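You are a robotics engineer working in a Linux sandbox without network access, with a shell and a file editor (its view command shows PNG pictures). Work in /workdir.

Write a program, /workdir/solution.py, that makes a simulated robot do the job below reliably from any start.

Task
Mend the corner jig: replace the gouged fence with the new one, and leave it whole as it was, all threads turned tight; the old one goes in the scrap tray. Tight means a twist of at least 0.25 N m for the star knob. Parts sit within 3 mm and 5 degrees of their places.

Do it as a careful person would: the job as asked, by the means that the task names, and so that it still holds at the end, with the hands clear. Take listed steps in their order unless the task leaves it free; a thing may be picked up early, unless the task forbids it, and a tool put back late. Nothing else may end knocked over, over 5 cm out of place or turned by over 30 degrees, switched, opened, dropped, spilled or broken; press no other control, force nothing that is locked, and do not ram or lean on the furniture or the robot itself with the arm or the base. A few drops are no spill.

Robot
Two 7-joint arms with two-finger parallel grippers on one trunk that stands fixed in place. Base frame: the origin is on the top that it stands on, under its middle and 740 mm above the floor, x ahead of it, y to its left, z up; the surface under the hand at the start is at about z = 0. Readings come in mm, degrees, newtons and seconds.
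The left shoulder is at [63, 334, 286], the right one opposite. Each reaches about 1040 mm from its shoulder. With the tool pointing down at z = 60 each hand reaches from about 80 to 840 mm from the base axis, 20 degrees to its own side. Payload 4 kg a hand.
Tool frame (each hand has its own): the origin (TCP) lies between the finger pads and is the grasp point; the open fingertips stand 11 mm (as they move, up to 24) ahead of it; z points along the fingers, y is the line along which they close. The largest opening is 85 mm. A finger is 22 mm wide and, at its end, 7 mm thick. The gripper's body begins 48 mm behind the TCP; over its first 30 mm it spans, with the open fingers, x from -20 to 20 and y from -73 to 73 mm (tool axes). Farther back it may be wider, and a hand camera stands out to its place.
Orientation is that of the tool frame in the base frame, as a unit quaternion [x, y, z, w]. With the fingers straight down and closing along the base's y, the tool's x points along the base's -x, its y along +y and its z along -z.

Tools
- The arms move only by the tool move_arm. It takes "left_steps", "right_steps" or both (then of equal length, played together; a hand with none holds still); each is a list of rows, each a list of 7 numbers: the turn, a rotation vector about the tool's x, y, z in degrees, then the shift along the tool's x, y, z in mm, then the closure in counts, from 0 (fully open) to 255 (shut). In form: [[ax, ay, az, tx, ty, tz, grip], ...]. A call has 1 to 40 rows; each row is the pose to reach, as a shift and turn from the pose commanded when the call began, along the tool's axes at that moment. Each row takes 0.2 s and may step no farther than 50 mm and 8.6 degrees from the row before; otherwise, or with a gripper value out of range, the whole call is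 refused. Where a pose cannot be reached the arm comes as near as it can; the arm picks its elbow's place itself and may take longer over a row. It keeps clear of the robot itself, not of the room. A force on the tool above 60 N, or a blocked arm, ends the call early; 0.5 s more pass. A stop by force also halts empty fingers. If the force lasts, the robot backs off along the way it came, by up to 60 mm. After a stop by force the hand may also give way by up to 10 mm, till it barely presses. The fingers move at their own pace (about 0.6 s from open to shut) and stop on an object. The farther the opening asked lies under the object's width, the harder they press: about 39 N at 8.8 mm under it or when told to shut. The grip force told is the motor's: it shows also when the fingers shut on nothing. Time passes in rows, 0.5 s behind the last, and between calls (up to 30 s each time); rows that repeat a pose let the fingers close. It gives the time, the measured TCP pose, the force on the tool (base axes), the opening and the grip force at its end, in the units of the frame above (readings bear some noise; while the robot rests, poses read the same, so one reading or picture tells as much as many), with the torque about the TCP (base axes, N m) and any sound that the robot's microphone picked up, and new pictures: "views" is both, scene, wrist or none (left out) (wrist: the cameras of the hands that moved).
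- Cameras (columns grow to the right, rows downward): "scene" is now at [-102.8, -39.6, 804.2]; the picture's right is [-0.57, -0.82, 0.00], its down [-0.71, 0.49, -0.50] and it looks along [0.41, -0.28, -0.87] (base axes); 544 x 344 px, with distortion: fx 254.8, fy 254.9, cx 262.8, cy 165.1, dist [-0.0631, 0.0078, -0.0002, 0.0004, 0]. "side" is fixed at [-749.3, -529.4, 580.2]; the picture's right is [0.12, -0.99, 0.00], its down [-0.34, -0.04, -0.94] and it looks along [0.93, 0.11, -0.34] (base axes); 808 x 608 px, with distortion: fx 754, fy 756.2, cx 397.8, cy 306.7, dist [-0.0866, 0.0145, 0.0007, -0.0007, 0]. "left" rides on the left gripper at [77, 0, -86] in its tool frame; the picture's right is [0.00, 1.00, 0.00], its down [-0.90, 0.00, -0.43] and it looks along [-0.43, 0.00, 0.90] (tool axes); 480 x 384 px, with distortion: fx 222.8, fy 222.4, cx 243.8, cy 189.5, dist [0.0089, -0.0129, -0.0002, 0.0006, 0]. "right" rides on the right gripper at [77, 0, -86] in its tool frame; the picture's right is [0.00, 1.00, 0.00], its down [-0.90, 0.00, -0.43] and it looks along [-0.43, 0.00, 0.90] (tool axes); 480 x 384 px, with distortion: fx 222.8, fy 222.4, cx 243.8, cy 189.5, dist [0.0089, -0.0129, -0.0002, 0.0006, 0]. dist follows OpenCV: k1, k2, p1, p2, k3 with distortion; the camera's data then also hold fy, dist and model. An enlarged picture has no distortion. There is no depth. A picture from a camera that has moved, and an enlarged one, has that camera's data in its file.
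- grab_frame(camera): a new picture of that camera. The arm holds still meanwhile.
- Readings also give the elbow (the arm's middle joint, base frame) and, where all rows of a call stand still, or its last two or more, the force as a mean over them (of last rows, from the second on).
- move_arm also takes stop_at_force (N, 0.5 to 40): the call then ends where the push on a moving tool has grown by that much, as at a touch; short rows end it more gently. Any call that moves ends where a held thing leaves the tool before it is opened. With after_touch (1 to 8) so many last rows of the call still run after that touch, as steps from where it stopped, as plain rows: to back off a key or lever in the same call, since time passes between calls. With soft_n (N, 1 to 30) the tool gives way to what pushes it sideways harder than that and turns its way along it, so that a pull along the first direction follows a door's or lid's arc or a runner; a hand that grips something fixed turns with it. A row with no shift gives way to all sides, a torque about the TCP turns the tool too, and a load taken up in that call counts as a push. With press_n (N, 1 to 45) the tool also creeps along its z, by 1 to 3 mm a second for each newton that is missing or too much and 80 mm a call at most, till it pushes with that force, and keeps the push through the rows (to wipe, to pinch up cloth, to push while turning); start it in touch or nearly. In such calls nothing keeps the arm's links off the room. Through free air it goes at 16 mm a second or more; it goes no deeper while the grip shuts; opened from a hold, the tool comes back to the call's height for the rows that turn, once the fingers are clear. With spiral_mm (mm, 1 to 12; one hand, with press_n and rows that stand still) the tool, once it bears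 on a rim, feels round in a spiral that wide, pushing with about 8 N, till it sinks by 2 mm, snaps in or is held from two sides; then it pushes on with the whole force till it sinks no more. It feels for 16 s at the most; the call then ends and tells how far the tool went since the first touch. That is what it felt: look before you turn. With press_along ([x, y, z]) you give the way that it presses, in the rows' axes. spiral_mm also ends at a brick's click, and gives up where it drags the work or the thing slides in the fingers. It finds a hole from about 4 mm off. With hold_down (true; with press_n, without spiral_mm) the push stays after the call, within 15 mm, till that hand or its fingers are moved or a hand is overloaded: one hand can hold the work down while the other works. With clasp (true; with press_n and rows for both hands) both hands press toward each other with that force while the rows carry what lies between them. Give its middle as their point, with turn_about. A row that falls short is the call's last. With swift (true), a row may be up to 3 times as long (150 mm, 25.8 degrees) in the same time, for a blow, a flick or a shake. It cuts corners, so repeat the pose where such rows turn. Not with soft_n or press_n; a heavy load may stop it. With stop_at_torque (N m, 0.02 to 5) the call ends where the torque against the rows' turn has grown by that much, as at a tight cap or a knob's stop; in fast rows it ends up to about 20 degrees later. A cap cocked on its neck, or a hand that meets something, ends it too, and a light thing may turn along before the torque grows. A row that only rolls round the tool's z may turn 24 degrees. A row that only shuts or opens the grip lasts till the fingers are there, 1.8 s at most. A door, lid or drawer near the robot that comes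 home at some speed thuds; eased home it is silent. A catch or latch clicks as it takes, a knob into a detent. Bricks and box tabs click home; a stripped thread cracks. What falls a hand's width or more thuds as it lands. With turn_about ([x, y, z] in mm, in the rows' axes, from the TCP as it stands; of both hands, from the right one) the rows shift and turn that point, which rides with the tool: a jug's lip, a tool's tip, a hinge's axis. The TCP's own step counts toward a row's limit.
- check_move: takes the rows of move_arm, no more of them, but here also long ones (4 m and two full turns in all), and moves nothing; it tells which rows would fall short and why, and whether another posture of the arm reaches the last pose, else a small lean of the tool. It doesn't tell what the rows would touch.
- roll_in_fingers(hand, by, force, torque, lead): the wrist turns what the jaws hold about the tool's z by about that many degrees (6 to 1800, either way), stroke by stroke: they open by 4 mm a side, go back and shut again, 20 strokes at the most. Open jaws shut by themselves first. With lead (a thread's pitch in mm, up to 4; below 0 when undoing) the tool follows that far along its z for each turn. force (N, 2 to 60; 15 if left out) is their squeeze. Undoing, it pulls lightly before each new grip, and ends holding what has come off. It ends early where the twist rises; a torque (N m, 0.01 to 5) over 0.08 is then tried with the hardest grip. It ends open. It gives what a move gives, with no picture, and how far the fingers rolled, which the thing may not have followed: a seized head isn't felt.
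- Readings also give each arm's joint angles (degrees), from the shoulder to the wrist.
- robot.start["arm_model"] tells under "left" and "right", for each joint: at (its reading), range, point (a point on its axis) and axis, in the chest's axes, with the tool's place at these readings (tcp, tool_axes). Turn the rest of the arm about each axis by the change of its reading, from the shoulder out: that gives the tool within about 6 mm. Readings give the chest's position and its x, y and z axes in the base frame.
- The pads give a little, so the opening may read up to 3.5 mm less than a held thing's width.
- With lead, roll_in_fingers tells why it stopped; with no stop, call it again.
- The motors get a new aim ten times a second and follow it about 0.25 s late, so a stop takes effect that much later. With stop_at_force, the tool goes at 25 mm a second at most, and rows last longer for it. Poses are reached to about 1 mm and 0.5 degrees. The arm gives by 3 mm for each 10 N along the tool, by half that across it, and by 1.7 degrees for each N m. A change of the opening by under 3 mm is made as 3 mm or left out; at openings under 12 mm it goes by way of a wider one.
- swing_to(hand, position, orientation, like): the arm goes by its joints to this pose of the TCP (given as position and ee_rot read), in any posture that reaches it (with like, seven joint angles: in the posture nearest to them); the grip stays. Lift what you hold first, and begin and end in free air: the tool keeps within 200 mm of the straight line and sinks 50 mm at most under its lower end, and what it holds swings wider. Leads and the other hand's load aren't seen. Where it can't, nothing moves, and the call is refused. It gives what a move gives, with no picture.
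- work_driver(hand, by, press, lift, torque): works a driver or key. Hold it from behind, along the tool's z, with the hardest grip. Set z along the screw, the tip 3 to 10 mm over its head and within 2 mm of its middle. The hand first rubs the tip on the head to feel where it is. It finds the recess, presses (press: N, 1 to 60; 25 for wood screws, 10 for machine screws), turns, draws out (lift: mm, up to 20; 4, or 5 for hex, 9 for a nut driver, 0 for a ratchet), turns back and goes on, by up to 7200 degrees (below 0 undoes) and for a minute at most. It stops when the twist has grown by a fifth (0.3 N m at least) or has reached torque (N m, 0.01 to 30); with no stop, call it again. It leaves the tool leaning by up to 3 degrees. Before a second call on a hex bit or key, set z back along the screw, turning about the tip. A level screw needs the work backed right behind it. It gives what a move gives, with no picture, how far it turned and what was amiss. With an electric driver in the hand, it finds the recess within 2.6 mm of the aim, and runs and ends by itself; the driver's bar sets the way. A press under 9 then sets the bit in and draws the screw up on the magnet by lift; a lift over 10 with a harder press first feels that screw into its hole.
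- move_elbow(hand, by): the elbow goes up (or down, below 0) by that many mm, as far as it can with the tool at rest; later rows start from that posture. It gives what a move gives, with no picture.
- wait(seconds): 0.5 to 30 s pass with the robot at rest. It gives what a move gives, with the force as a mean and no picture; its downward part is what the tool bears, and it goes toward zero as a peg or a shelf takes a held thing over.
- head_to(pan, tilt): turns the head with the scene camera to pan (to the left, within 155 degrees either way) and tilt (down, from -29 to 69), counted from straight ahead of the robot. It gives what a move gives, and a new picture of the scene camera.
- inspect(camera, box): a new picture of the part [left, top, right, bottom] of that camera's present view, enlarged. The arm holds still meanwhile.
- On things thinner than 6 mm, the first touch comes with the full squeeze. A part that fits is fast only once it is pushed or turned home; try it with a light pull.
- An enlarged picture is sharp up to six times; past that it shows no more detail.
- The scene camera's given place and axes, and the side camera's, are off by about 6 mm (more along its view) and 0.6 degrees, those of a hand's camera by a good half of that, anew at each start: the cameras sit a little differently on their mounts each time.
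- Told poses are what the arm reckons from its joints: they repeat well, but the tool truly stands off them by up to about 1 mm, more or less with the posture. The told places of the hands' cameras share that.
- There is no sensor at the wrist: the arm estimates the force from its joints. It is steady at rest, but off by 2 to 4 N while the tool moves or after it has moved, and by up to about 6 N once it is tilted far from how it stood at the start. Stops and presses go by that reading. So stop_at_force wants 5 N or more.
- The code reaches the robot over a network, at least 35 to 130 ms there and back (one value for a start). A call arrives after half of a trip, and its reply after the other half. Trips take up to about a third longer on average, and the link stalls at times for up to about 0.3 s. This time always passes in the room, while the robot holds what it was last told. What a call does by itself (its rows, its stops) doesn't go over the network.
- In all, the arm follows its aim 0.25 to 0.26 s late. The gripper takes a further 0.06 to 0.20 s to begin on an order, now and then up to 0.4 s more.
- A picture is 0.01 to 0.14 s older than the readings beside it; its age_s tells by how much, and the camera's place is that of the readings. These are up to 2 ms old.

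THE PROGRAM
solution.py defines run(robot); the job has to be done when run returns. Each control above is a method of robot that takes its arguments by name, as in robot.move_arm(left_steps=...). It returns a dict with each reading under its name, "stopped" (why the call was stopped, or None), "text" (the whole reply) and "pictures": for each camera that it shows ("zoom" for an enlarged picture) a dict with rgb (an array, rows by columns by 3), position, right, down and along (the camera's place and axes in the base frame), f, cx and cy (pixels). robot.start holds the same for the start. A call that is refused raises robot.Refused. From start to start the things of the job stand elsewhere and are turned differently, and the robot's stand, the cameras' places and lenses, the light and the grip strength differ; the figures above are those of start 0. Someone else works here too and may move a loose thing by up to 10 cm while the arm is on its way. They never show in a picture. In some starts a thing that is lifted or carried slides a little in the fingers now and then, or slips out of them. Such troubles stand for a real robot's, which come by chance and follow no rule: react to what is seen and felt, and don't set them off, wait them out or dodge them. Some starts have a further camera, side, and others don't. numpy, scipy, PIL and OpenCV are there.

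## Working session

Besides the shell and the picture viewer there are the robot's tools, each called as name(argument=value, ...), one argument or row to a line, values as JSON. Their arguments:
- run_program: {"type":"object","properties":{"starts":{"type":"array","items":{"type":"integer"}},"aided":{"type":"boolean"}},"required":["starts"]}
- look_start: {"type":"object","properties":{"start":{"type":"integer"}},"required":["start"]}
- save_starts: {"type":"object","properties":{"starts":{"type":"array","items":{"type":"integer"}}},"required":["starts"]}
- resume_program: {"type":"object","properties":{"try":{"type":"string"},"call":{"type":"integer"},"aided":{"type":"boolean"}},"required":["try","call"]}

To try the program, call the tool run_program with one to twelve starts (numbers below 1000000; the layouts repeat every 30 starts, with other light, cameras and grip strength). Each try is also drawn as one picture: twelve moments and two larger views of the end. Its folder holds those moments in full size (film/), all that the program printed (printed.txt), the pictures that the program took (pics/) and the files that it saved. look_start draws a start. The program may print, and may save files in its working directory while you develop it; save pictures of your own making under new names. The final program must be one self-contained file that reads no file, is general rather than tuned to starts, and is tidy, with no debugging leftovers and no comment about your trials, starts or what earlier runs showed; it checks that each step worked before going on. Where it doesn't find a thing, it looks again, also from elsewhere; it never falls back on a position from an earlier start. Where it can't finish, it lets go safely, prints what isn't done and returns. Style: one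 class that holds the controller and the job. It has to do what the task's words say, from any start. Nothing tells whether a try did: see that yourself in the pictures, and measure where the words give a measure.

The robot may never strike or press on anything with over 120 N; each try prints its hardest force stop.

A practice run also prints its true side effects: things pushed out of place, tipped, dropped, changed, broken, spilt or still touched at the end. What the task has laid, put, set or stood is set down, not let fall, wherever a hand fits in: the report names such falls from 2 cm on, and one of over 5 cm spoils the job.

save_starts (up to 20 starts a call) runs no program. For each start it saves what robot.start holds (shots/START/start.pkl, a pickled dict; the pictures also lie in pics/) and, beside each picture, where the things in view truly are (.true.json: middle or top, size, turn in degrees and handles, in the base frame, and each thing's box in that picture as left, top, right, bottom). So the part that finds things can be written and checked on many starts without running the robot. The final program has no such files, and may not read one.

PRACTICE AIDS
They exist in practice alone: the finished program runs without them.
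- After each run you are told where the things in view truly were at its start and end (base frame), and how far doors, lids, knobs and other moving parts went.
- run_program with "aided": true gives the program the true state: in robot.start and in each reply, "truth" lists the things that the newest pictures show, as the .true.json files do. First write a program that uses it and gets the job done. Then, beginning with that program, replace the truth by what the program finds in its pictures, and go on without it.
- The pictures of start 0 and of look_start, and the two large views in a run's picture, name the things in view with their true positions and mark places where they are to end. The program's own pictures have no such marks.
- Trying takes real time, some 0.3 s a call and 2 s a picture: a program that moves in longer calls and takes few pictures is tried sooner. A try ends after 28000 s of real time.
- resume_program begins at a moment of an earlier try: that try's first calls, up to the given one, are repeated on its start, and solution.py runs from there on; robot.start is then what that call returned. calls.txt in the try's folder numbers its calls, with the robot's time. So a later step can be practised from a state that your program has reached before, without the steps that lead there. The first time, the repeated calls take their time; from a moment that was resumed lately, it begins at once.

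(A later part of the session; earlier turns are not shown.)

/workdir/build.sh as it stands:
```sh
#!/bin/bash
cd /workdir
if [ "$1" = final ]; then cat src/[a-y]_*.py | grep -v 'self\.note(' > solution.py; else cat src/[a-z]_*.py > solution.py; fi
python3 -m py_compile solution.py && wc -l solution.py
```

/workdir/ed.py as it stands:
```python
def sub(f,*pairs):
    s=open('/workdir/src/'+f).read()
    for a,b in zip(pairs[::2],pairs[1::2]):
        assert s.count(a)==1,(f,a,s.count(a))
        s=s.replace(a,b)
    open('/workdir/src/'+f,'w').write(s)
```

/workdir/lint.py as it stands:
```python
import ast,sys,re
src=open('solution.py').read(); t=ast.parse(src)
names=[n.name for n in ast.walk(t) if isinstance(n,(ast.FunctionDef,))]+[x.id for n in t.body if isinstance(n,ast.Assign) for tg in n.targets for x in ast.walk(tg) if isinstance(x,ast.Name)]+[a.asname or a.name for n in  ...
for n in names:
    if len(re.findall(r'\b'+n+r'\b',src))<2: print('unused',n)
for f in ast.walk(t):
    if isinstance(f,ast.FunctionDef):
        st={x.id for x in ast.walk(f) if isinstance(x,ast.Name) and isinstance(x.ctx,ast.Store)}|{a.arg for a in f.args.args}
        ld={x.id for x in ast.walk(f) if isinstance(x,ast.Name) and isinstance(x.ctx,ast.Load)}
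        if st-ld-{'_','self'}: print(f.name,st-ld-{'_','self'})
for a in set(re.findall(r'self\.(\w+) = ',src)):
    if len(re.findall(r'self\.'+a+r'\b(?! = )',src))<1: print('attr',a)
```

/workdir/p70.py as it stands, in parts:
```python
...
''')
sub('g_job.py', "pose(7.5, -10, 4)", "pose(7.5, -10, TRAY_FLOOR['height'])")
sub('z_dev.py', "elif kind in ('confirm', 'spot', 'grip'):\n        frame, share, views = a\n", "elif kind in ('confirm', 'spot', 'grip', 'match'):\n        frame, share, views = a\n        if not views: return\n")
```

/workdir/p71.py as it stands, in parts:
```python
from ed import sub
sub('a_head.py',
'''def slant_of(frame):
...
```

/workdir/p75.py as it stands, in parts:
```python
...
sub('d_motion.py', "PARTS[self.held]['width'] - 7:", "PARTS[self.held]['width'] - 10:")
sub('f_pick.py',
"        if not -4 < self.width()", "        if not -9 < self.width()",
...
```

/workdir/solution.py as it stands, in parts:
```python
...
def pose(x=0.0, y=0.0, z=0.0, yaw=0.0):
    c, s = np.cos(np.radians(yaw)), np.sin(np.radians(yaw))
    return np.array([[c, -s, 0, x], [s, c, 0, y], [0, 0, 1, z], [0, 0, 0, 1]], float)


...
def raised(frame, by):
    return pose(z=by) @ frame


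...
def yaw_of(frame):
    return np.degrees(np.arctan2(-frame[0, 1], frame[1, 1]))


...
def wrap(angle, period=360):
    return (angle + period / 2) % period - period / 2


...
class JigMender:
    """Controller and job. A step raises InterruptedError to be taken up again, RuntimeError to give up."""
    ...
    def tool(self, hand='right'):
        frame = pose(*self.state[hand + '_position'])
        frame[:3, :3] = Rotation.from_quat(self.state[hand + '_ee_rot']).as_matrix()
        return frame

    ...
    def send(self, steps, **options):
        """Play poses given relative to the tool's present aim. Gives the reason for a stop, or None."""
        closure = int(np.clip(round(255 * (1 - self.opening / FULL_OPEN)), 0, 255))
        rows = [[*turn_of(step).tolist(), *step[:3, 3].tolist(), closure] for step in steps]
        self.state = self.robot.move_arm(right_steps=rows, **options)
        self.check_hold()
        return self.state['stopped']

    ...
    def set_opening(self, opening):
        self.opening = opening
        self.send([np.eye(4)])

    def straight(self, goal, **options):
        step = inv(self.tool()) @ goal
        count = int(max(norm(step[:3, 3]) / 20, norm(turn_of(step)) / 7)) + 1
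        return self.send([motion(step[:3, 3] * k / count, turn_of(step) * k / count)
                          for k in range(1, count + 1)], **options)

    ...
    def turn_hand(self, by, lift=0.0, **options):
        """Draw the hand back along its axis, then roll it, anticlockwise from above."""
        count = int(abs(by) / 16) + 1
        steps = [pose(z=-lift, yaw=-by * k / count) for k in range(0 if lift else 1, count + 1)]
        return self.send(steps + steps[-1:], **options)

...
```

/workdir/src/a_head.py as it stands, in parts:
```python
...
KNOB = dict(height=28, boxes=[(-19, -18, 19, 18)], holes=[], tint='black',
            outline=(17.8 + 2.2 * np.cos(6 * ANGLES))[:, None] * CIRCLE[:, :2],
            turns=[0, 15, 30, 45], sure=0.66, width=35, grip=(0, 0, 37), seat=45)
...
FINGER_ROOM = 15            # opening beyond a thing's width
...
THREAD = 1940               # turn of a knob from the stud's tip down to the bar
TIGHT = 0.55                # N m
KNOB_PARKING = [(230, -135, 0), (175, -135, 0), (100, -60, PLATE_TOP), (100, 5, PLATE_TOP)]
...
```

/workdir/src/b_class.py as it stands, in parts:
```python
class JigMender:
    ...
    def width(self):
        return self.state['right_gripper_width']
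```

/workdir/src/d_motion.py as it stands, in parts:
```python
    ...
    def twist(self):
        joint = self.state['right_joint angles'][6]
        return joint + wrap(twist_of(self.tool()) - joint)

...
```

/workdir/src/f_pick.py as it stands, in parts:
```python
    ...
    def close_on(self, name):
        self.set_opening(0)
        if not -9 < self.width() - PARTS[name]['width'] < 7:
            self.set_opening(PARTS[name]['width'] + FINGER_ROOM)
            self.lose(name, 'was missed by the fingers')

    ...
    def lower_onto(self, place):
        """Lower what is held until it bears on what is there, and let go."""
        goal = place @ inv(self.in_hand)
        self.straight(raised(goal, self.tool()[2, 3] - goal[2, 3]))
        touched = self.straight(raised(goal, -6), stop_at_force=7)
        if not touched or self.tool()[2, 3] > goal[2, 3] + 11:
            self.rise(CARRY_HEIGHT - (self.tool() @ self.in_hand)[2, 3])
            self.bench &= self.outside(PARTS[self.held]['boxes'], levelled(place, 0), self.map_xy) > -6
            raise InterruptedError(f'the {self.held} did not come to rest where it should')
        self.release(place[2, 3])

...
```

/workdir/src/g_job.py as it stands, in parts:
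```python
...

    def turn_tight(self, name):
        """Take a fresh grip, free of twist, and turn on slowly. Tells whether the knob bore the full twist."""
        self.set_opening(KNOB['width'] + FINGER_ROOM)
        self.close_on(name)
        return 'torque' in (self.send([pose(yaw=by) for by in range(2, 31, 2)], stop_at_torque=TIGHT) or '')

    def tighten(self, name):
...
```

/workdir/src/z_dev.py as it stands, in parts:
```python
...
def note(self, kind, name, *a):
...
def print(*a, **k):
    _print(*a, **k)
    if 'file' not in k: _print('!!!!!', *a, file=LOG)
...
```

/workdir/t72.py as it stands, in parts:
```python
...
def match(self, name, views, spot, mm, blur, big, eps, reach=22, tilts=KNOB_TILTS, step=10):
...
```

resume_program(
  try="runs/039_start126",
  call=428,
  aided=true,
)

```text
start 126: the program ran to its end; ended at 877 s after 158 calls; force stops 0; side effects: fj knob1 is still touched; picture: runs/045_start126/film.png
truly, at the start (base frame, mm): new fence middle [166.0, -113.0, 9.0], turned -154.0 degrees; clamp bar middle [356.0, -367.0, 40.0], turned -45.0 degrees; star knob middle [434.0, -379.0, 59.0], turned -45.0 degrees; star knob middle [278.0, -347.0, 59.0], turned -45.0 degrees; gouged fence middle [358.0, -381.0, 26.0], turned -45.0 degrees; scrap tray top [573.0, -572.0, 4.0], turned -45.0 degrees; jig leaflet middle [583.0, -192.0, 133.0], turned -51.0 degrees; scrap tray middle [573.0, -572.0, 18.0], turned -45.0 degrees; jig plate middle [361.0, -388.0, 26.0], turned -45.0 degrees
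truly, at the end (base frame, mm): new fence middle [356.0, -381.0, 26.0], turned -45.0 degrees; clamp bar middle [354.0, -367.0, 40.0], turned -45.0 degrees; star knob middle [428.0, -647.0, 14.0], turned 15.0 degrees; star knob middle [276.0, -347.0, 59.0], turned 80.0 degrees; gouged fence middle [570.0, -578.0, 13.0], turned -45.0 degrees; scrap tray top [573.0, -572.0, 4.0], turned -45.0 degrees; jig plate middle [360.0, -388.0, 26.0], turned -45.0 degrees; jig leaflet middle [583.0, -192.0, 133.0], turned -51.0 degrees; scrap tray middle [573.0, -572.0, 18.0], turned -45.0 degrees
curve -43.5:0.09 -42.2:0.23 -41.0:0.26 -39.3:0.18 -37.9:0.11 -36.1:0.14 -34.9:0.21 -33.3:0.21 -31.9:0.16 -30.1:0.05 -28.8:0.13 -27.3:0.03 -25.9:0.05 -24.4:0.27 -22.8:0.11 -21.1:0.15 -19.7:0.25 -18.1:0.03 -16.8:0.19 -15.3:0.19 -13.9:0.42 -12.5:0.07 -11.0:0.18 -9.5:0.26 -8.0:0.5 -6.7:0.37 -5.2:0.3 -3.7:0.32 -2.4:0.64 -0.7:0.37 0.8:0.33 2.1:0.55 3.7:0.68 5.1:0.74 6.6:0.4 7.8:0.36 9.2:0.62 10.8:0.69 12.4:0.59 13.6:0.54 15.2:0.94 16.7:0.7 18.0:1.07 19.3:0.84 21.0:0.8 22.3:1.0
curve -41.8:-0.04 -40.6:0.08 -39.1:0.16 -37.6:0.2 -35.9:0.34 -34.7:0.24 -33.1:0.24 -31.6:0.21 -30.2:0.27 -28.7:0.16 -27.0:0.26 -25.4:0.26 -23.9:0.13 -22.7:0.2 -21.1:0.21 -19.4:0.17 -18.0:0.29 -16.5:0.29 -15.1:0.29 -13.7:0.45 -12.2:0.42 -10.8:0.34 -9.5:0.38 -8.1:0.48 -6.3:0.45 -4.7:0.28 -3.8:0.36 -2.0:0.52 -0.6:0.49 0.9:0.32 2.3:0.54 3.7:0.64 5.1:0.57 6.4:0.47 8.0:0.86 9.6:0.77 11.1:0.92 12.5:0.83 14.0:0.87 15.2:0.66 16.6:0.92 18.0:0.7 19.6:0.8 20.9:1.08 22.4:0.96
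fast 0.4 [(np.float64(2.5), -0.19, True), (np.float64(4.3), -0.09, True), (np.float64(5.9), -0.28, True), (np.float64(5.9), -0.2, True), (np.float64(8.0), -0.4, True), (np.float64(3.1), -0.39, True), (np.float64(-40.1), 0.22, True), (np.float64(13.7), -0.6, True)]
fast 0.3 [(np.float64(-13.9), 0.22, True), (np.float64(-7.3), -0.04, True), (np.float64(-20.0), 0.03, True), (np.float64(-6.0), 0.06, True), (np.float64(-3.6), -0.03, True), (np.float64(3.7), -0.14, True), (np.float64(-4.7), 0.04, True), (np.float64(-6.5), -0.12, True)]
```

```bash
cd /workdir; cp old/final_d.py solution.py && cat >> solution.py <<'E'


def run(robot):
    m = JigMender.__new__(JigMender); m.robot = robot; m.state = robot.start; m.opening = 50; m.held = None
    base = yaw_of(m.tool())
    ang = lambda: round(-wrap(yaw_of(m.tool()) - base), 1)
    tz = lambda: m.state['right_torque'][2]
    def steps(n, by):
        out = []
        for _ in range(n):
            m.send([pose(yaw=by)] * 2); out.append(tz())
        return out
    def show(tag, v): print(tag, f'mean {np.mean(v):.2f} sd {np.std(v):.2f}', v)
    show('open back', steps(20, -2)); show('open on', steps(20, 2))
    m.set_opening(0)
    show('undo', steps(25, -2))
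    m.turn_hand(ang() + 120); m.set_opening(50); m.turn_hand(-120); m.set_opening(0)
    back, on = [], []
    for rep in range(8):
        m.turn_hand(120); back.append(tz())
        m.turn_hand(-120, stop_at_torque=0.4 if rep % 2 else 5); on.append(tz())
        if m.state['stopped']: print('false stop', ang()); m.turn_hand(ang())
    show('stroke back', back); show('stroke on', on)
    m.turn_hand(60)
    show('running on', steps(20, 2))
E
```

```text
(no output)
```

resume_program(
  try="runs/039_start126",
  call=428,
  aided=true,
)

```text
start 126: the program ran to its end; ended at 819 s after 107 calls; force stops 0; side effects: fj knob1 is still touched; picture: runs/046_start126/film.png
truly, at the start (base frame, mm): new fence middle [166.0, -113.0, 9.0], turned -154.0 degrees; clamp bar middle [356.0, -367.0, 40.0], turned -45.0 degrees; star knob middle [434.0, -379.0, 59.0], turned -45.0 degrees; star knob middle [278.0, -347.0, 59.0], turned -45.0 degrees; gouged fence middle [358.0, -381.0, 26.0], turned -45.0 degrees; scrap tray top [573.0, -572.0, 4.0], turned -45.0 degrees; jig leaflet middle [583.0, -192.0, 133.0], turned -51.0 degrees; scrap tray middle [573.0, -572.0, 18.0], turned -45.0 degrees; jig plate middle [361.0, -388.0, 26.0], turned -45.0 degrees
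truly, at the end (base frame, mm): new fence middle [357.0, -382.0, 26.0], turned -44.0 degrees; clamp bar middle [355.0, -367.0, 40.0], turned -45.0 degrees; star knob middle [428.0, -647.0, 14.0], turned 15.0 degrees; star knob middle [277.0, -348.0, 59.0], turned -146.0 degrees; gouged fence middle [570.0, -578.0, 13.0], turned -45.0 degrees; scrap tray top [573.0, -572.0, 4.0], turned -45.0 degrees; jig plate middle [360.0, -389.0, 26.0], turned -45.0 degrees; jig leaflet middle [583.0, -192.0, 133.0], turned -51.0 degrees; scrap tray middle [573.0, -572.0, 18.0], turned -45.0 degrees
open back mean 0.09 sd 0.07 [0.19, 0.11, 0.1, 0.03, 0.03, 0.11, 0.09, 0.03, 0.01, 0.07, 0.0, 0.19, 0.15, 0.19, 0.17, 0.22, 0.05, 0.03, 0.02, -0.01]
open on mean 0.15 sd 0.07 [-0.04, 0.18, 0.14, 0.17, 0.16, 0.07, 0.02, 0.19, 0.2, 0.1, 0.16, 0.16, 0.21, 0.22, 0.25, 0.2, 0.19, 0.2, 0.12, 0.12]
undo mean 0.19 sd 0.15 [-0.07, -0.05, -0.1, -0.09, 0.04, 0.13, 0.04, 0.22, 0.1, 0.15, 0.27, 0.22, 0.29, 0.41, 0.43, 0.41, 0.32, 0.34, 0.31, 0.23, 0.29, 0.25, 0.14, 0.14, 0.23]
stroke back mean 0.11 sd 0.07 [0.08, 0.06, 0.12, 0.02, 0.17, 0.06, 0.12, 0.25]
stroke on mean 0.26 sd 0.09 [0.17, 0.43, 0.18, 0.18, 0.35, 0.31, 0.19, 0.24]
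running on mean 0.14 sd 0.06 [0.18, 0.18, 0.05, 0.11, 0.15, 0.24, 0.09, 0.08, 0.08, 0.12, 0.04, 0.17, 0.21, 0.2, 0.2, 0.26, 0.21, 0.13, 0.05, 0.1]
```

```bash
cd /workdir && grep -n "def turn_tight" -B2 -A8 src/g_job.py && python3 - <<'E'
from ed import sub
sub('g_job.py',
'''    def turn_tight(self, name):
        """Take a fresh grip, free of twist, and turn on slowly. Tells whether the knob bore the full twist."""
        self.set_opening(KNOB['width'] + FINGER_ROOM)
        self.close_on(name)
        return 'torque' in (self.send([pose(yaw=by) for by in range(2, 31, 2)], stop_at_torque=TIGHT) or '')
''',
'''    def feel_torque(self, by):
        """Roll the hand a little, clockwise from above, and read the torque against it."""
        self.send([pose(yaw=by)] * 2)
        return self.state['right_torque'][2]

    def turn_tight(self, name):
        """Turn a knob on in small steps, and tell whether it comes to bear the full twist.

        The readings are rough and have an offset, so several are averaged and set against the open hand's.
        """
        self.set_opening(KNOB['width'] + FINGER_ROOM)
        offset = np.mean([self.feel_torque(by) for by in (-2, -2, -2, 2, 2, 2)])
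        self.close_on(name)
        torques = []
        for _ in range(20):
            torques.append(self.feel_torque(2) - offset)
            self.note('torque', name, round(offset, 2), round(torques[-1], 2), self.width(), self.state['right_finger_force'])
            if sum(torques[-6:]) / 6 > TIGHT:
                return True
        return False
''')
sub('a_head.py', 'TIGHT = 0.55                # N m', 'TIGHT = 0.5                 # N m')
E
./build.sh
```

```text
155-        return KNOB['seat'] + KNOB['grip'][2] + (THREAD - self.wound[name]) / 360
156-
157:    def turn_tight(self, name):
158-        """Take a fresh grip, free of twist, and turn on slowly. Tells whether the knob bore the full twist."""
159-        self.set_opening(KNOB['width'] + FINGER_ROOM)
160-        self.close_on(name)
161-        return 'torque' in (self.send([pose(yaw=by) for by in range(2, 31, 2)], stop_at_torque=TIGHT) or '')
162-
163-    def tighten(self, name):
164-        """Run a knob down its thread stroke by stroke, then turn it tight."""
165-        if self.wound[name]:
1499 solution.py
```

run_program(
  starts=[148,149,150,151,152,153,154,155,156,157,158,159],
)

```text
start 148: the program ran to its end; ended at 885 s after 541 calls; force stops 0; side effects: none; picture: runs/047_start148/film.png
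truly, at the start (base frame, mm): new fence middle [160.0, -152.0, 9.0], turned 77.0 degrees; clamp bar middle [356.0, -367.0, 40.0], turned -45.0 degrees; star knob middle [434.0, -379.0, 59.0], turned -45.0 degrees; star knob middle [278.0, -347.0, 59.0], turned -45.0 degrees; gouged fence middle [358.0, -381.0, 26.0], turned -45.0 degrees; scrap tray top [573.0, -572.0, 4.0], turned -45.0 degrees; jig leaflet middle [518.0, -171.0, 133.0], turned -46.0 degrees; jig plate middle [361.0, -388.0, 26.0], turned -45.0 degrees; scrap tray middle [573.0, -572.0, 18.0], turned -45.0 degrees
truly, at the end (base frame, mm): new fence middle [359.0, -381.0, 26.0], turned -46.0 degrees; clamp bar middle [357.0, -367.0, 40.0], turned -46.0 degrees; star knob middle [435.0, -380.0, 59.0], turned 45.0 degrees; star knob middle [279.0, -347.0, 59.0], turned -64.0 degrees; gouged fence middle [569.0, -576.0, 13.0], turned -45.0 degrees; scrap tray top [573.0, -572.0, 4.0], turned -45.0 degrees; jig plate middle [362.0, -389.0, 26.0], turned -46.0 degrees; jig leaflet middle [518.0, -171.0, 133.0], turned -46.0 degrees; scrap tray middle [573.0, -572.0, 18.0], turned -45.0 degrees
the new fence had to be laid down for a better grip; trying again
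The jig is mended and the gouged fence is in the scrap tray.

start 149: the program ran to its end; ended at 913 s after 539 calls; force stops 0; side effects: none; picture: runs/047_start149/film.png
truly, at the start (base frame, mm): new fence middle [234.0, -171.0, 9.0], turned -59.0 degrees; clamp bar middle [356.0, -367.0, 40.0], turned -45.0 degrees; star knob middle [434.0, -379.0, 59.0], turned -45.0 degrees; star knob middle [278.0, -347.0, 59.0], turned -45.0 degrees; gouged fence middle [358.0, -381.0, 26.0], turned -45.0 degrees; scrap tray top [573.0, -572.0, 4.0], turned -45.0 degrees; jig leaflet middle [568.0, -182.0, 133.0], turned -53.0 degrees; jig plate middle [361.0, -388.0, 26.0], turned -45.0 degrees; scrap tray middle [573.0, -572.0, 18.0], turned -45.0 degrees
truly, at the end (base frame, mm): new fence middle [358.0, -381.0, 26.0], turned -44.0 degrees; clamp bar middle [356.0, -367.0, 40.0], turned -44.0 degrees; star knob middle [434.0, -377.0, 59.0], turned 167.0 degrees; star knob middle [278.0, -349.0, 59.0], turned 49.0 degrees; gouged fence middle [569.0, -576.0, 13.0], turned -45.0 degrees; scrap tray top [573.0, -572.0, 4.0], turned -45.0 degrees; jig plate middle [362.0, -388.0, 26.0], turned -44.0 degrees; jig leaflet middle [568.0, -182.0, 133.0], turned -53.0 degrees; scrap tray middle [573.0, -572.0, 18.0], turned -45.0 degrees
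The jig is mended and the gouged fence is in the scrap tray.

start 150: the program ran to its end; ended at 932 s after 581 calls; force stops 0; side effects: none; picture: runs/047_start150/film.png
truly, at the start (base frame, mm): new fence middle [187.0, -196.0, 9.0], turned 3.0 degrees; clamp bar middle [356.0, -367.0, 40.0], turned -45.0 degrees; star knob middle [434.0, -379.0, 59.0], turned -45.0 degrees; star knob middle [278.0, -347.0, 59.0], turned -45.0 degrees; gouged fence middle [358.0, -381.0, 26.0], turned -45.0 degrees; scrap tray top [573.0, -572.0, 4.0], turned -45.0 degrees; jig plate middle [361.0, -388.0, 26.0], turned -45.0 degrees; scrap tray middle [573.0, -572.0, 18.0], turned -45.0 degrees; jig leaflet middle [641.0, -262.0, 133.0], turned -29.0 degrees
truly, at the end (base frame, mm): new fence middle [358.0, -381.0, 26.0], turned -45.0 degrees; clamp bar middle [356.0, -366.0, 40.0], turned -45.0 degrees; star knob middle [434.0, -378.0, 59.0], turned 46.0 degrees; star knob middle [278.0, -347.0, 59.0], turned 51.0 degrees; gouged fence middle [572.0, -580.0, 13.0], turned -45.0 degrees; scrap tray top [573.0, -572.0, 4.0], turned -45.0 degrees; jig plate middle [361.0, -388.0, 26.0], turned -45.0 degrees; jig leaflet middle [641.0, -262.0, 133.0], turned -29.0 degrees; scrap tray middle [573.0, -572.0, 18.0], turned -45.0 degrees
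the new fence had to be laid down for a better grip; trying again
The jig is mended and the gouged fence is in the scrap tray.

start 151: the program ran to its end; ended at 1058 s after 604 calls; force stops 0; side effects: none; picture: runs/047_start151/film.png
truly, at the start (base frame, mm): new fence middle [138.0, -199.0, 9.0], turned -60.0 degrees; clamp bar middle [356.0, -367.0, 40.0], turned -45.0 degrees; star knob middle [434.0, -379.0, 59.0], turned -45.0 degrees; star knob middle [278.0, -347.0, 59.0], turned -45.0 degrees; gouged fence middle [358.0, -381.0, 26.0], turned -45.0 degrees; scrap tray top [573.0, -572.0, 4.0], turned -45.0 degrees; jig leaflet middle [450.0, -163.0, 133.0], turned -43.0 degrees; scrap tray middle [573.0, -572.0, 18.0], turned -45.0 degrees; jig plate middle [361.0, -388.0, 26.0], turned -45.0 degrees
truly, at the end (base frame, mm): new fence middle [358.0, -381.0, 26.0], turned -45.0 degrees; clamp bar middle [357.0, -366.0, 40.0], turned -45.0 degrees; star knob middle [435.0, -379.0, 59.0], turned 42.0 degrees; star knob middle [279.0, -346.0, 59.0], turned 58.0 degrees; gouged fence middle [569.0, -575.0, 13.0], turned -45.0 degrees; scrap tray top [573.0, -572.0, 4.0], turned -45.0 degrees; jig plate middle [362.0, -388.0, 26.0], turned -45.0 degrees; jig leaflet middle [450.0, -163.0, 133.0], turned -43.0 degrees; scrap tray middle [573.0, -572.0, 18.0], turned -45.0 degrees
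the new fence has been moved; trying again
the new fence had to be laid down for a better grip; trying again
The jig is mended and the gouged fence is in the scrap tray.

start 152: the program ran to its end; ended at 865 s after 530 calls; force stops 0; side effects: none; picture: runs/047_start152/film.png
truly, at the start (base frame, mm): new fence middle [188.0, -44.0, 9.0], turned 138.0 degrees; clamp bar middle [356.0, -367.0, 40.0], turned -45.0 degrees; star knob middle [434.0, -379.0, 59.0], turned -45.0 degrees; star knob middle [278.0, -347.0, 59.0], turned -45.0 degrees; gouged fence middle [358.0, -381.0, 26.0], turned -45.0 degrees; scrap tray top [573.0, -572.0, 4.0], turned -45.0 degrees; jig leaflet middle [535.0, -111.0, 133.0], turned -46.0 degrees; scrap tray middle [573.0, -572.0, 18.0], turned -45.0 degrees; jig plate middle [361.0, -388.0, 26.0], turned -45.0 degrees
truly, at the end (base frame, mm): new fence middle [357.0, -382.0, 26.0], turned -44.0 degrees; clamp bar middle [355.0, -368.0, 40.0], turned -45.0 degrees; star knob middle [433.0, -380.0, 59.0], turned 46.0 degrees; star knob middle [277.0, -349.0, 59.0], turned -9.0 degrees; gouged fence middle [574.0, -581.0, 13.0], turned -45.0 degrees; scrap tray top [573.0, -572.0, 4.0], turned -45.0 degrees; jig plate middle [360.0, -389.0, 26.0], turned -45.0 degrees; jig leaflet middle [535.0, -111.0, 133.0], turned -46.0 degrees; scrap tray middle [573.0, -572.0, 18.0], turned -45.0 degrees
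The jig is mended and the gouged fence is in the scrap tray.

start 153: the program ran to its end; ended at 888 s after 524 calls; force stops 0; side effects: none; picture: runs/047_start153/film.png
truly, at the start (base frame, mm): new fence middle [199.0, -126.0, 9.0], turned -30.0 degrees; clamp bar middle [356.0, -367.0, 40.0], turned -45.0 degrees; star knob middle [434.0, -379.0, 59.0], turned -45.0 degrees; star knob middle [278.0, -347.0, 59.0], turned -45.0 degrees; gouged fence middle [358.0, -381.0, 26.0], turned -45.0 degrees; scrap tray top [573.0, -572.0, 4.0], turned -45.0 degrees; jig leaflet middle [600.0, -244.0, 133.0], turned -48.0 degrees
truly, at the end (base frame, mm): new fence middle [357.0, -382.0, 26.0], turned -45.0 degrees; clamp bar middle [355.0, -368.0, 40.0], turned -45.0 degrees; star knob middle [434.0, -380.0, 59.0], turned 48.0 degrees; star knob middle [278.0, -347.0, 59.0], turned 58.0 degrees; gouged fence middle [568.0, -576.0, 13.0], turned -45.0 degrees; scrap tray top [573.0, -572.0, 4.0], turned -45.0 degrees; jig plate middle [361.0, -389.0, 26.0], turned -45.0 degrees; jig leaflet middle [600.0, -244.0, 133.0], turned -48.0 degrees; scrap tray middle [573.0, -572.0, 18.0], turned -45.0 degrees
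The jig is mended and the gouged fence is in the scrap tray.

start 154: the program ran to its end; ended at 957 s after 556 calls; force stops 0; side effects: none; picture: runs/047_start154/film.png
truly, at the start (base frame, mm): new fence middle [184.0, -208.0, 9.0], turned -146.0 degrees; clamp bar middle [356.0, -367.0, 40.0], turned -45.0 degrees; star knob middle [434.0, -379.0, 59.0], turned -45.0 degrees; star knob middle [278.0, -347.0, 59.0], turned -45.0 degrees; gouged fence middle [358.0, -381.0, 26.0], turned -45.0 degrees; scrap tray top [573.0, -572.0, 4.0], turned -45.0 degrees; scrap tray middle [573.0, -572.0, 18.0], turned -45.0 degrees; jig plate middle [361.0, -388.0, 26.0], turned -45.0 degrees; jig leaflet middle [585.0, -199.0, 133.0], turned -55.0 degrees
truly, at the end (base frame, mm): new fence middle [358.0, -381.0, 26.0], turned -45.0 degrees; clamp bar middle [356.0, -366.0, 40.0], turned -45.0 degrees; star knob middle [434.0, -379.0, 59.0], turned 44.0 degrees; star knob middle [278.0, -347.0, 59.0], turned 56.0 degrees; gouged fence middle [563.0, -570.0, 13.0], turned -45.0 degrees; scrap tray top [573.0, -572.0, 4.0], turned -45.0 degrees; jig plate middle [361.0, -388.0, 26.0], turned -45.0 degrees; jig leaflet middle [585.0, -199.0, 133.0], turned -55.0 degrees; scrap tray middle [573.0, -572.0, 18.0], turned -45.0 degrees
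the new fence had to be laid down for a better grip; trying again
The jig is mended and the gouged fence is in the scrap tray.

start 155: the program ran to its end; ended at 932 s after 562 calls; force stops 0; side effects: none; picture: runs/047_start155/film.png
truly, at the start (base frame, mm): new fence middle [230.0, -112.0, 9.0], turned -102.0 degrees; clamp bar middle [391.0, -402.0, 40.0], turned -45.0 degrees; star knob middle [469.0, -414.0, 59.0], turned -45.0 degrees; star knob middle [313.0, -383.0, 59.0], turned -45.0 degrees; gouged fence middle [393.0, -417.0, 26.0], turned -45.0 degrees; scrap tray top [609.0, -608.0, 4.0], turned -45.0 degrees; jig plate middle [397.0, -424.0, 26.0], turned -45.0 degrees; scrap tray middle [609.0, -608.0, 18.0], turned -45.0 degrees; jig leaflet middle [611.0, -296.0, 133.0], turned -42.0 degrees
truly, at the end (base frame, mm): new fence middle [394.0, -417.0, 26.0], turned -45.0 degrees; clamp bar middle [392.0, -402.0, 40.0], turned -45.0 degrees; star knob middle [470.0, -415.0, 59.0], turned 44.0 degrees; star knob middle [313.0, -383.0, 59.0], turned 38.0 degrees; gouged fence middle [607.0, -614.0, 13.0], turned -45.0 degrees; scrap tray top [609.0, -608.0, 4.0], turned -45.0 degrees; jig plate middle [397.0, -424.0, 26.0], turned -45.0 degrees; jig leaflet middle [611.0, -296.0, 133.0], turned -42.0 degrees; scrap tray middle [609.0, -608.0, 18.0], turned -45.0 degrees
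the clamp bar has been moved; trying again
the clamp bar had to be laid down for a better grip; trying again
The jig is mended and the gouged fence is in the scrap tray.

start 156: the program ran to its end; ended at 893 s after 550 calls; force stops 0; side effects: none; picture: runs/047_start156/film.png
truly, at the start (base frame, mm): new fence middle [166.0, -113.0, 9.0], turned -154.0 degrees; clamp bar middle [356.0, -367.0, 40.0], turned -45.0 degrees; star knob middle [434.0, -379.0, 59.0], turned -45.0 degrees; star knob middle [278.0, -347.0, 59.0], turned -45.0 degrees; gouged fence middle [358.0, -381.0, 26.0], turned -45.0 degrees; scrap tray top [573.0, -572.0, 4.0], turned -45.0 degrees; jig leaflet middle [583.0, -192.0, 133.0], turned -51.0 degrees; scrap tray middle [573.0, -572.0, 18.0], turned -45.0 degrees; jig plate middle [361.0, -388.0, 26.0], turned -45.0 degrees
truly, at the end (base frame, mm): new fence middle [358.0, -379.0, 26.0], turned -44.0 degrees; clamp bar middle [356.0, -364.0, 40.0], turned -44.0 degrees; star knob middle [434.0, -375.0, 59.0], turned 52.0 degrees; star knob middle [277.0, -346.0, 59.0], turned 53.0 degrees; gouged fence middle [568.0, -577.0, 13.0], turned -44.0 degrees; scrap tray top [573.0, -572.0, 4.0], turned -45.0 degrees; jig plate middle [361.0, -386.0, 26.0], turned -44.0 degrees; jig leaflet middle [583.0, -192.0, 133.0], turned -51.0 degrees; scrap tray middle [573.0, -572.0, 18.0], turned -45.0 degrees
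the new fence had to be laid down for a better grip; trying again
The jig is mended and the gouged fence is in the scrap tray.

start 157: the program ran to its end; ended at 982 s after 617 calls; force stops 0; side effects: none; picture: runs/047_start157/film.png
truly, at the start (base frame, mm): new fence middle [194.0, -172.0, 9.0], turned -66.0 degrees; clamp bar middle [427.0, -437.0, 40.0], turned -45.0 degrees; star knob middle [505.0, -450.0, 59.0], turned -45.0 degrees; star knob middle [349.0, -418.0, 59.0], turned -45.0 degrees; gouged fence middle [429.0, -452.0, 26.0], turned -45.0 degrees; scrap tray top [644.0, -643.0, 4.0], turned -45.0 degrees; jig plate middle [432.0, -459.0, 26.0], turned -45.0 degrees; jig leaflet middle [677.0, -314.0, 133.0], turned -38.0 degrees; scrap tray middle [644.0, -643.0, 18.0], turned -45.0 degrees
truly, at the end (base frame, mm): new fence middle [427.0, -452.0, 26.0], turned -45.0 degrees; clamp bar middle [425.0, -438.0, 40.0], turned -45.0 degrees; star knob middle [503.0, -451.0, 59.0], turned 169.0 degrees; star knob middle [347.0, -418.0, 59.0], turned 17.0 degrees; gouged fence middle [645.0, -652.0, 13.0], turned -45.0 degrees; scrap tray top [644.0, -643.0, 4.0], turned -45.0 degrees; jig plate middle [430.0, -459.0, 26.0], turned -45.0 degrees; jig leaflet middle [677.0, -314.0, 133.0], turned -38.0 degrees; scrap tray middle [644.0, -643.0, 18.0], turned -45.0 degrees
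the far knob did not come to rest where it should; trying again
the clamp bar slipped out of the fingers; trying again
the clamp bar had to be laid down for a better grip; trying again
The jig is mended and the gouged fence is in the scrap tray.

start 158: the program ran to its end; ended at 910 s after 540 calls; force stops 0; side effects: none; picture: runs/047_start158/film.png
truly, at the start (base frame, mm): new fence middle [260.0, -311.0, 9.0], turned -119.0 degrees; clamp bar middle [427.0, -437.0, 40.0], turned -45.0 degrees; star knob middle [505.0, -450.0, 59.0], turned -45.0 degrees; star knob middle [349.0, -418.0, 59.0], turned -45.0 degrees; gouged fence middle [428.0, -452.0, 26.0], turned -45.0 degrees; scrap tray top [644.0, -643.0, 4.0], turned -45.0 degrees; jig leaflet middle [561.0, -191.0, 133.0], turned -53.0 degrees; jig plate middle [432.0, -459.0, 26.0], turned -45.0 degrees; scrap tray middle [644.0, -643.0, 18.0], turned -45.0 degrees
truly, at the end (base frame, mm): new fence middle [429.0, -452.0, 26.0], turned -45.0 degrees; clamp bar middle [427.0, -438.0, 40.0], turned -45.0 degrees; star knob middle [505.0, -450.0, 59.0], turned 91.0 degrees; star knob middle [349.0, -418.0, 59.0], turned -15.0 degrees; gouged fence middle [641.0, -648.0, 13.0], turned -45.0 degrees; scrap tray top [644.0, -643.0, 4.0], turned -45.0 degrees; jig plate middle [432.0, -459.0, 26.0], turned -45.0 degrees; jig leaflet middle [561.0, -191.0, 133.0], turned -53.0 degrees; scrap tray middle [644.0, -643.0, 18.0], turned -45.0 degrees
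The jig is mended and the gouged fence is in the scrap tray.

start 159: the program ran to its end; ended at 965 s after 587 calls; force stops 0; side effects: none; picture: runs/047_start159/film.png
truly, at the start (base frame, mm): new fence middle [188.0, -246.0, 9.0], turned 144.0 degrees; clamp bar middle [356.0, -367.0, 40.0], turned -45.0 degrees; star knob middle [434.0, -379.0, 59.0], turned -45.0 degrees; star knob middle [278.0, -347.0, 59.0], turned -45.0 degrees; gouged fence middle [358.0, -381.0, 26.0], turned -45.0 degrees; scrap tray top [573.0, -572.0, 4.0], turned -45.0 degrees; scrap tray middle [573.0, -572.0, 18.0], turned -45.0 degrees; jig leaflet middle [561.0, -158.0, 133.0], turned -45.0 degrees; jig plate middle [361.0, -388.0, 26.0], turned -45.0 degrees
truly, at the end (base frame, mm): new fence middle [357.0, -380.0, 26.0], turned -45.0 degrees; clamp bar middle [355.0, -366.0, 40.0], turned -45.0 degrees; star knob middle [433.0, -378.0, 59.0], turned 42.0 degrees; star knob middle [277.0, -347.0, 59.0], turned 57.0 degrees; gouged fence middle [569.0, -576.0, 13.0], turned -45.0 degrees; scrap tray top [573.0, -572.0, 4.0], turned -45.0 degrees; jig plate middle [361.0, -388.0, 26.0], turned -45.0 degrees; jig leaflet middle [561.0, -158.0, 133.0], turned -45.0 degrees; scrap tray middle [573.0, -572.0, 18.0], turned -45.0 degrees
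the new fence had to be laid down for a better grip; trying again
the new fence slipped out of the fingers; trying again
The jig is mended and the gouged fence is in the scrap tray.
```

```bash
cd /workdir; python3 - <<'E'
import glob,re,numpy as np
for d in sorted(glob.glob('runs/047_start*')):
    seqs=[];cur=None
    lines=open(d+'/log.txt').read().splitlines()
    last=-10
    for i,l in enumerate(lines):
        m=re.match(r'\s+torque (\w+) knob (\S+) (\S+) (\S+) (\S+)',l)
        if m:
            if i-last>3: cur=dict(name=m[1],off=float(m[2]),t=[],w=[],f=m[5]); seqs.append(cur)
            cur['t'].append(float(m[3])); cur['w'].append(float(m[4])); last=i
    for s in seqs:
        print(d[-3:],s['name'][:3],'off',s['off'],'F',s['f'],'wmax',max(s['w']),len(s['t']),' '.join(f'{t:.2f}'[1:] if 0<=t<1 else f'{t:.2f}' for t in s['t']))
E
```

```text
148 nea off 0.03 F 30.0 wmax 35.3 8 .49 .35 .62 .47 .51 .45 .53 .65
148 far off 0.02 F 29.3 wmax 35.3 5 .51 .64 .84 .87 .95
149 nea off -0.18 F 35.3 wmax 35.3 10 .56 .16 .56 .38 .31 .42 .78 .29 .64 .82
149 far off -0.19 F 35.3 wmax 35.3 9 .35 .34 .37 .08 .45 .37 .78 .80 .85
150 nea off -0.12 F 33.3 wmax 35.3 12 .34 .38 .26 .16 .10 .32 .48 .48 .52 .66 .52 .68
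150 far off -0.13 F 33.1 wmax 35.3 7 .27 .45 .19 .64 .24 .93 .59
151 nea off 0.13 F 34.8 wmax 35.2 10 .43 .45 .15 .38 .52 .48 .43 .30 .78 .90
151 far off 0.08 F 36.0 wmax 35.2 5 .39 .55 .65 .64 .79
152 nea off -0.03 F 28.9 wmax 35.3 11 .33 .39 .35 .45 .35 .30 .26 .47 .72 .69 .65
152 far off 0.05 F 30.4 wmax 35.3 9 .57 .35 .13 .23 .56 .43 .71 .34 .80
153 nea off -0.04 F 32.4 wmax 35.3 6 .32 .69 .52 .61 .76 .85
153 far off -0.1 F 31.9 wmax 35.3 6 .37 .12 .60 .64 .58 .74
154 nea off 0.08 F 34.5 wmax 35.2 5 .54 .62 .75 .52 .78
154 far off 0.1 F 34.7 wmax 35.2 10 .20 .18 .52 .14 .24 .60 .46 .76 .68 .57
155 nea off 0.16 F 31.8 wmax 36.0 13 .40 .19 .43 .30 .38 .50 .41 .25 .32 .54 .78 .57 .54
155 far off -0.02 F 31.9 wmax 35.3 7 .59 .24 .36 .53 .36 .85 .93
156 nea off -0.06 F 38.4 wmax 35.1 6 .13 .61 .69 .75 .66 .80
156 far off -0.09 F 38.6 wmax 34.8 5 .67 .78 .45 .71 .57
157 nea off -0.11 F 35.5 wmax 34.7 8 .34 .41 .54 .52 .53 .40 .55 .67
157 far off -0.05 F 36.1 wmax 34.7 20 .11 .09 .08 0.00 .01 -0.01 -0.05 -0.10 0.00 -0.04 -0.04 -0.12 -0.02 -0.14 -0.02 -0.04 -0.09 -0.04 -0.07 -0.22
157 far off -0.1 F 35.4 wmax 34.7 10 .03 .28 .03 .15 .07 .46 .42 .89 .58 .73
158 nea off 0.12 F 37.6 wmax 34.8 5 .53 .58 .37 .74 .77
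158 far off 0.26 F 37.2 wmax 35.1 5 .39 .86 .90 .26 1.00
159 nea off -0.03 F 28.6 wmax 35.1 11 .35 .34 .15 .30 .17 .60 .36 .33 .63 .56 .72
159 far off -0.01 F 30.2 wmax 35.1 13 .34 .42 .11 .32 .50 .61 .08 .56 .66 .26 .43 .86 .72
```

```bash
cd /workdir && grep -n -B7 -A2 "did not come to rest" runs/047_start157/log.txt | cut -c1-260
```

```text
141-#129 t210 move 3x [  0.    0.    0.    0.    0.   -3.3 255. ]  -> [ 506.6 -449.2   90.1] h-45.0 l0.2 F [-1.4, -0.7, -0.1] w 34.4 J [-35  40 -30 100 126] 
142-#130 t211 move 2x [ -0.   -0.   -0.   -0.   -0.1 -23.  255. ] {'stop_at_force': 8} -> [ 506.4 -449.   113.4] h-45.1 l0.2 F [-0.7, -1.8, -0.7] w 34.4 J [-36  38 -32  99 128] 
143-#131 t215 move 17x [  -0.1    0.2   59.8 -185.4 -193.    33.4  255. ]  -> [ 500.5 -717.3   80.1] h-104.8 l0.1 F [-0.4, -0.6, 1.7] w 34.4 J [-49  51 -16  72 107] 
144-#132 grab_frame
145-#133 t216 move 1x [  0.1   0.1   0.2   0.6  -0.2  -0.  255. ]  -> [ 500.3 -715.8   79.8] h-104.8 l0.1 F [-1.0, -0.9, 1.0] w 34.4 J [-49  51 -16  73 107] 
146-#134 t218 move 3x [  0.1   0.1   0.2  -0.8   0.2  48.8 255. ] {'stop_at_force': 7} -> [ 500.9 -717.7   35.5] h-105.2 l0.2 F [-0.7, 0.7, 7.0] w 34.4 J [-49  55 -15  74 106] 
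147-#135 t220 move 3x [ -0.   -0.    0.    0.    0.1 -45.5 255. ]  -> [ 500.4 -717.9   77. ] h-105.3 l0.5 F [-0.2, -1.1, -0.8] w 34.4 J [-50  52 -16  72 107] 
148:!!!!! the far knob did not come to rest where it should; trying again
149-#136 t221 move 4x [ -0.1  -0.5  -0.3  28.5 -48.1  -3.7 255. ]  -> [ 461.3 -677.4   81.1] h-104.8 l0.1 F [0.1, 0.0, 1.1] w 34.4 J [-50  45 -16  86 105] 
150-#137 grab_frame
```

```bash
cd /workdir && python3 - <<'E'
from ed import sub
sub('f_pick.py', "touched = self.straight(raised(goal, -6), stop_at_force=7)", "touched = self.straight(raised(goal, -9), stop_at_force=7)")
E
./build.sh final; python3 lint.py; awk 'length>120' solution.py; diff old/final_d.py solution.py; cp solution.py old/final_e.py; rm -rf old/src_048; cp -r src old/src_048
```

```text
1419 solution.py
unused __init__
56c56
< TIGHT = 0.55                # N m
---
> TIGHT = 0.5                 # N m
1056c1056
<         touched = self.straight(raised(goal, -6), stop_at_force=7)
---
>         touched = self.straight(raised(goal, -9), stop_at_force=7)
1312a1313,1317
>     def feel_torque(self, by):
>         """Roll the hand a little, clockwise from above, and read the torque against it."""
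>         self.send([pose(yaw=by)] * 2)
>         return self.state['right_torque'][2]
> 
1314c1319,1322
<         """Take a fresh grip, free of twist, and turn on slowly. Tells whether the knob bore the full twist."""
---
>         """Turn a knob on in small steps, and tell whether it comes to bear the full twist.
> 
>         The readings are rough and have an offset, so several are averaged and set against the open hand's.
>         """
1315a1324
>         offset = np.mean([self.feel_torque(by) for by in (-2, -2, -2, 2, 2, 2)])
1317c1326,1331
<         return 'torque' in (self.send([pose(yaw=by) for by in range(2, 31, 2)], stop_at_torque=TIGHT) or '')
---
>         torques = []
>         for _ in range(20):
>             torques.append(self.feel_torque(2) - offset)
>             if sum(torques[-6:]) / 6 > TIGHT:
>                 return True
>         return False
```

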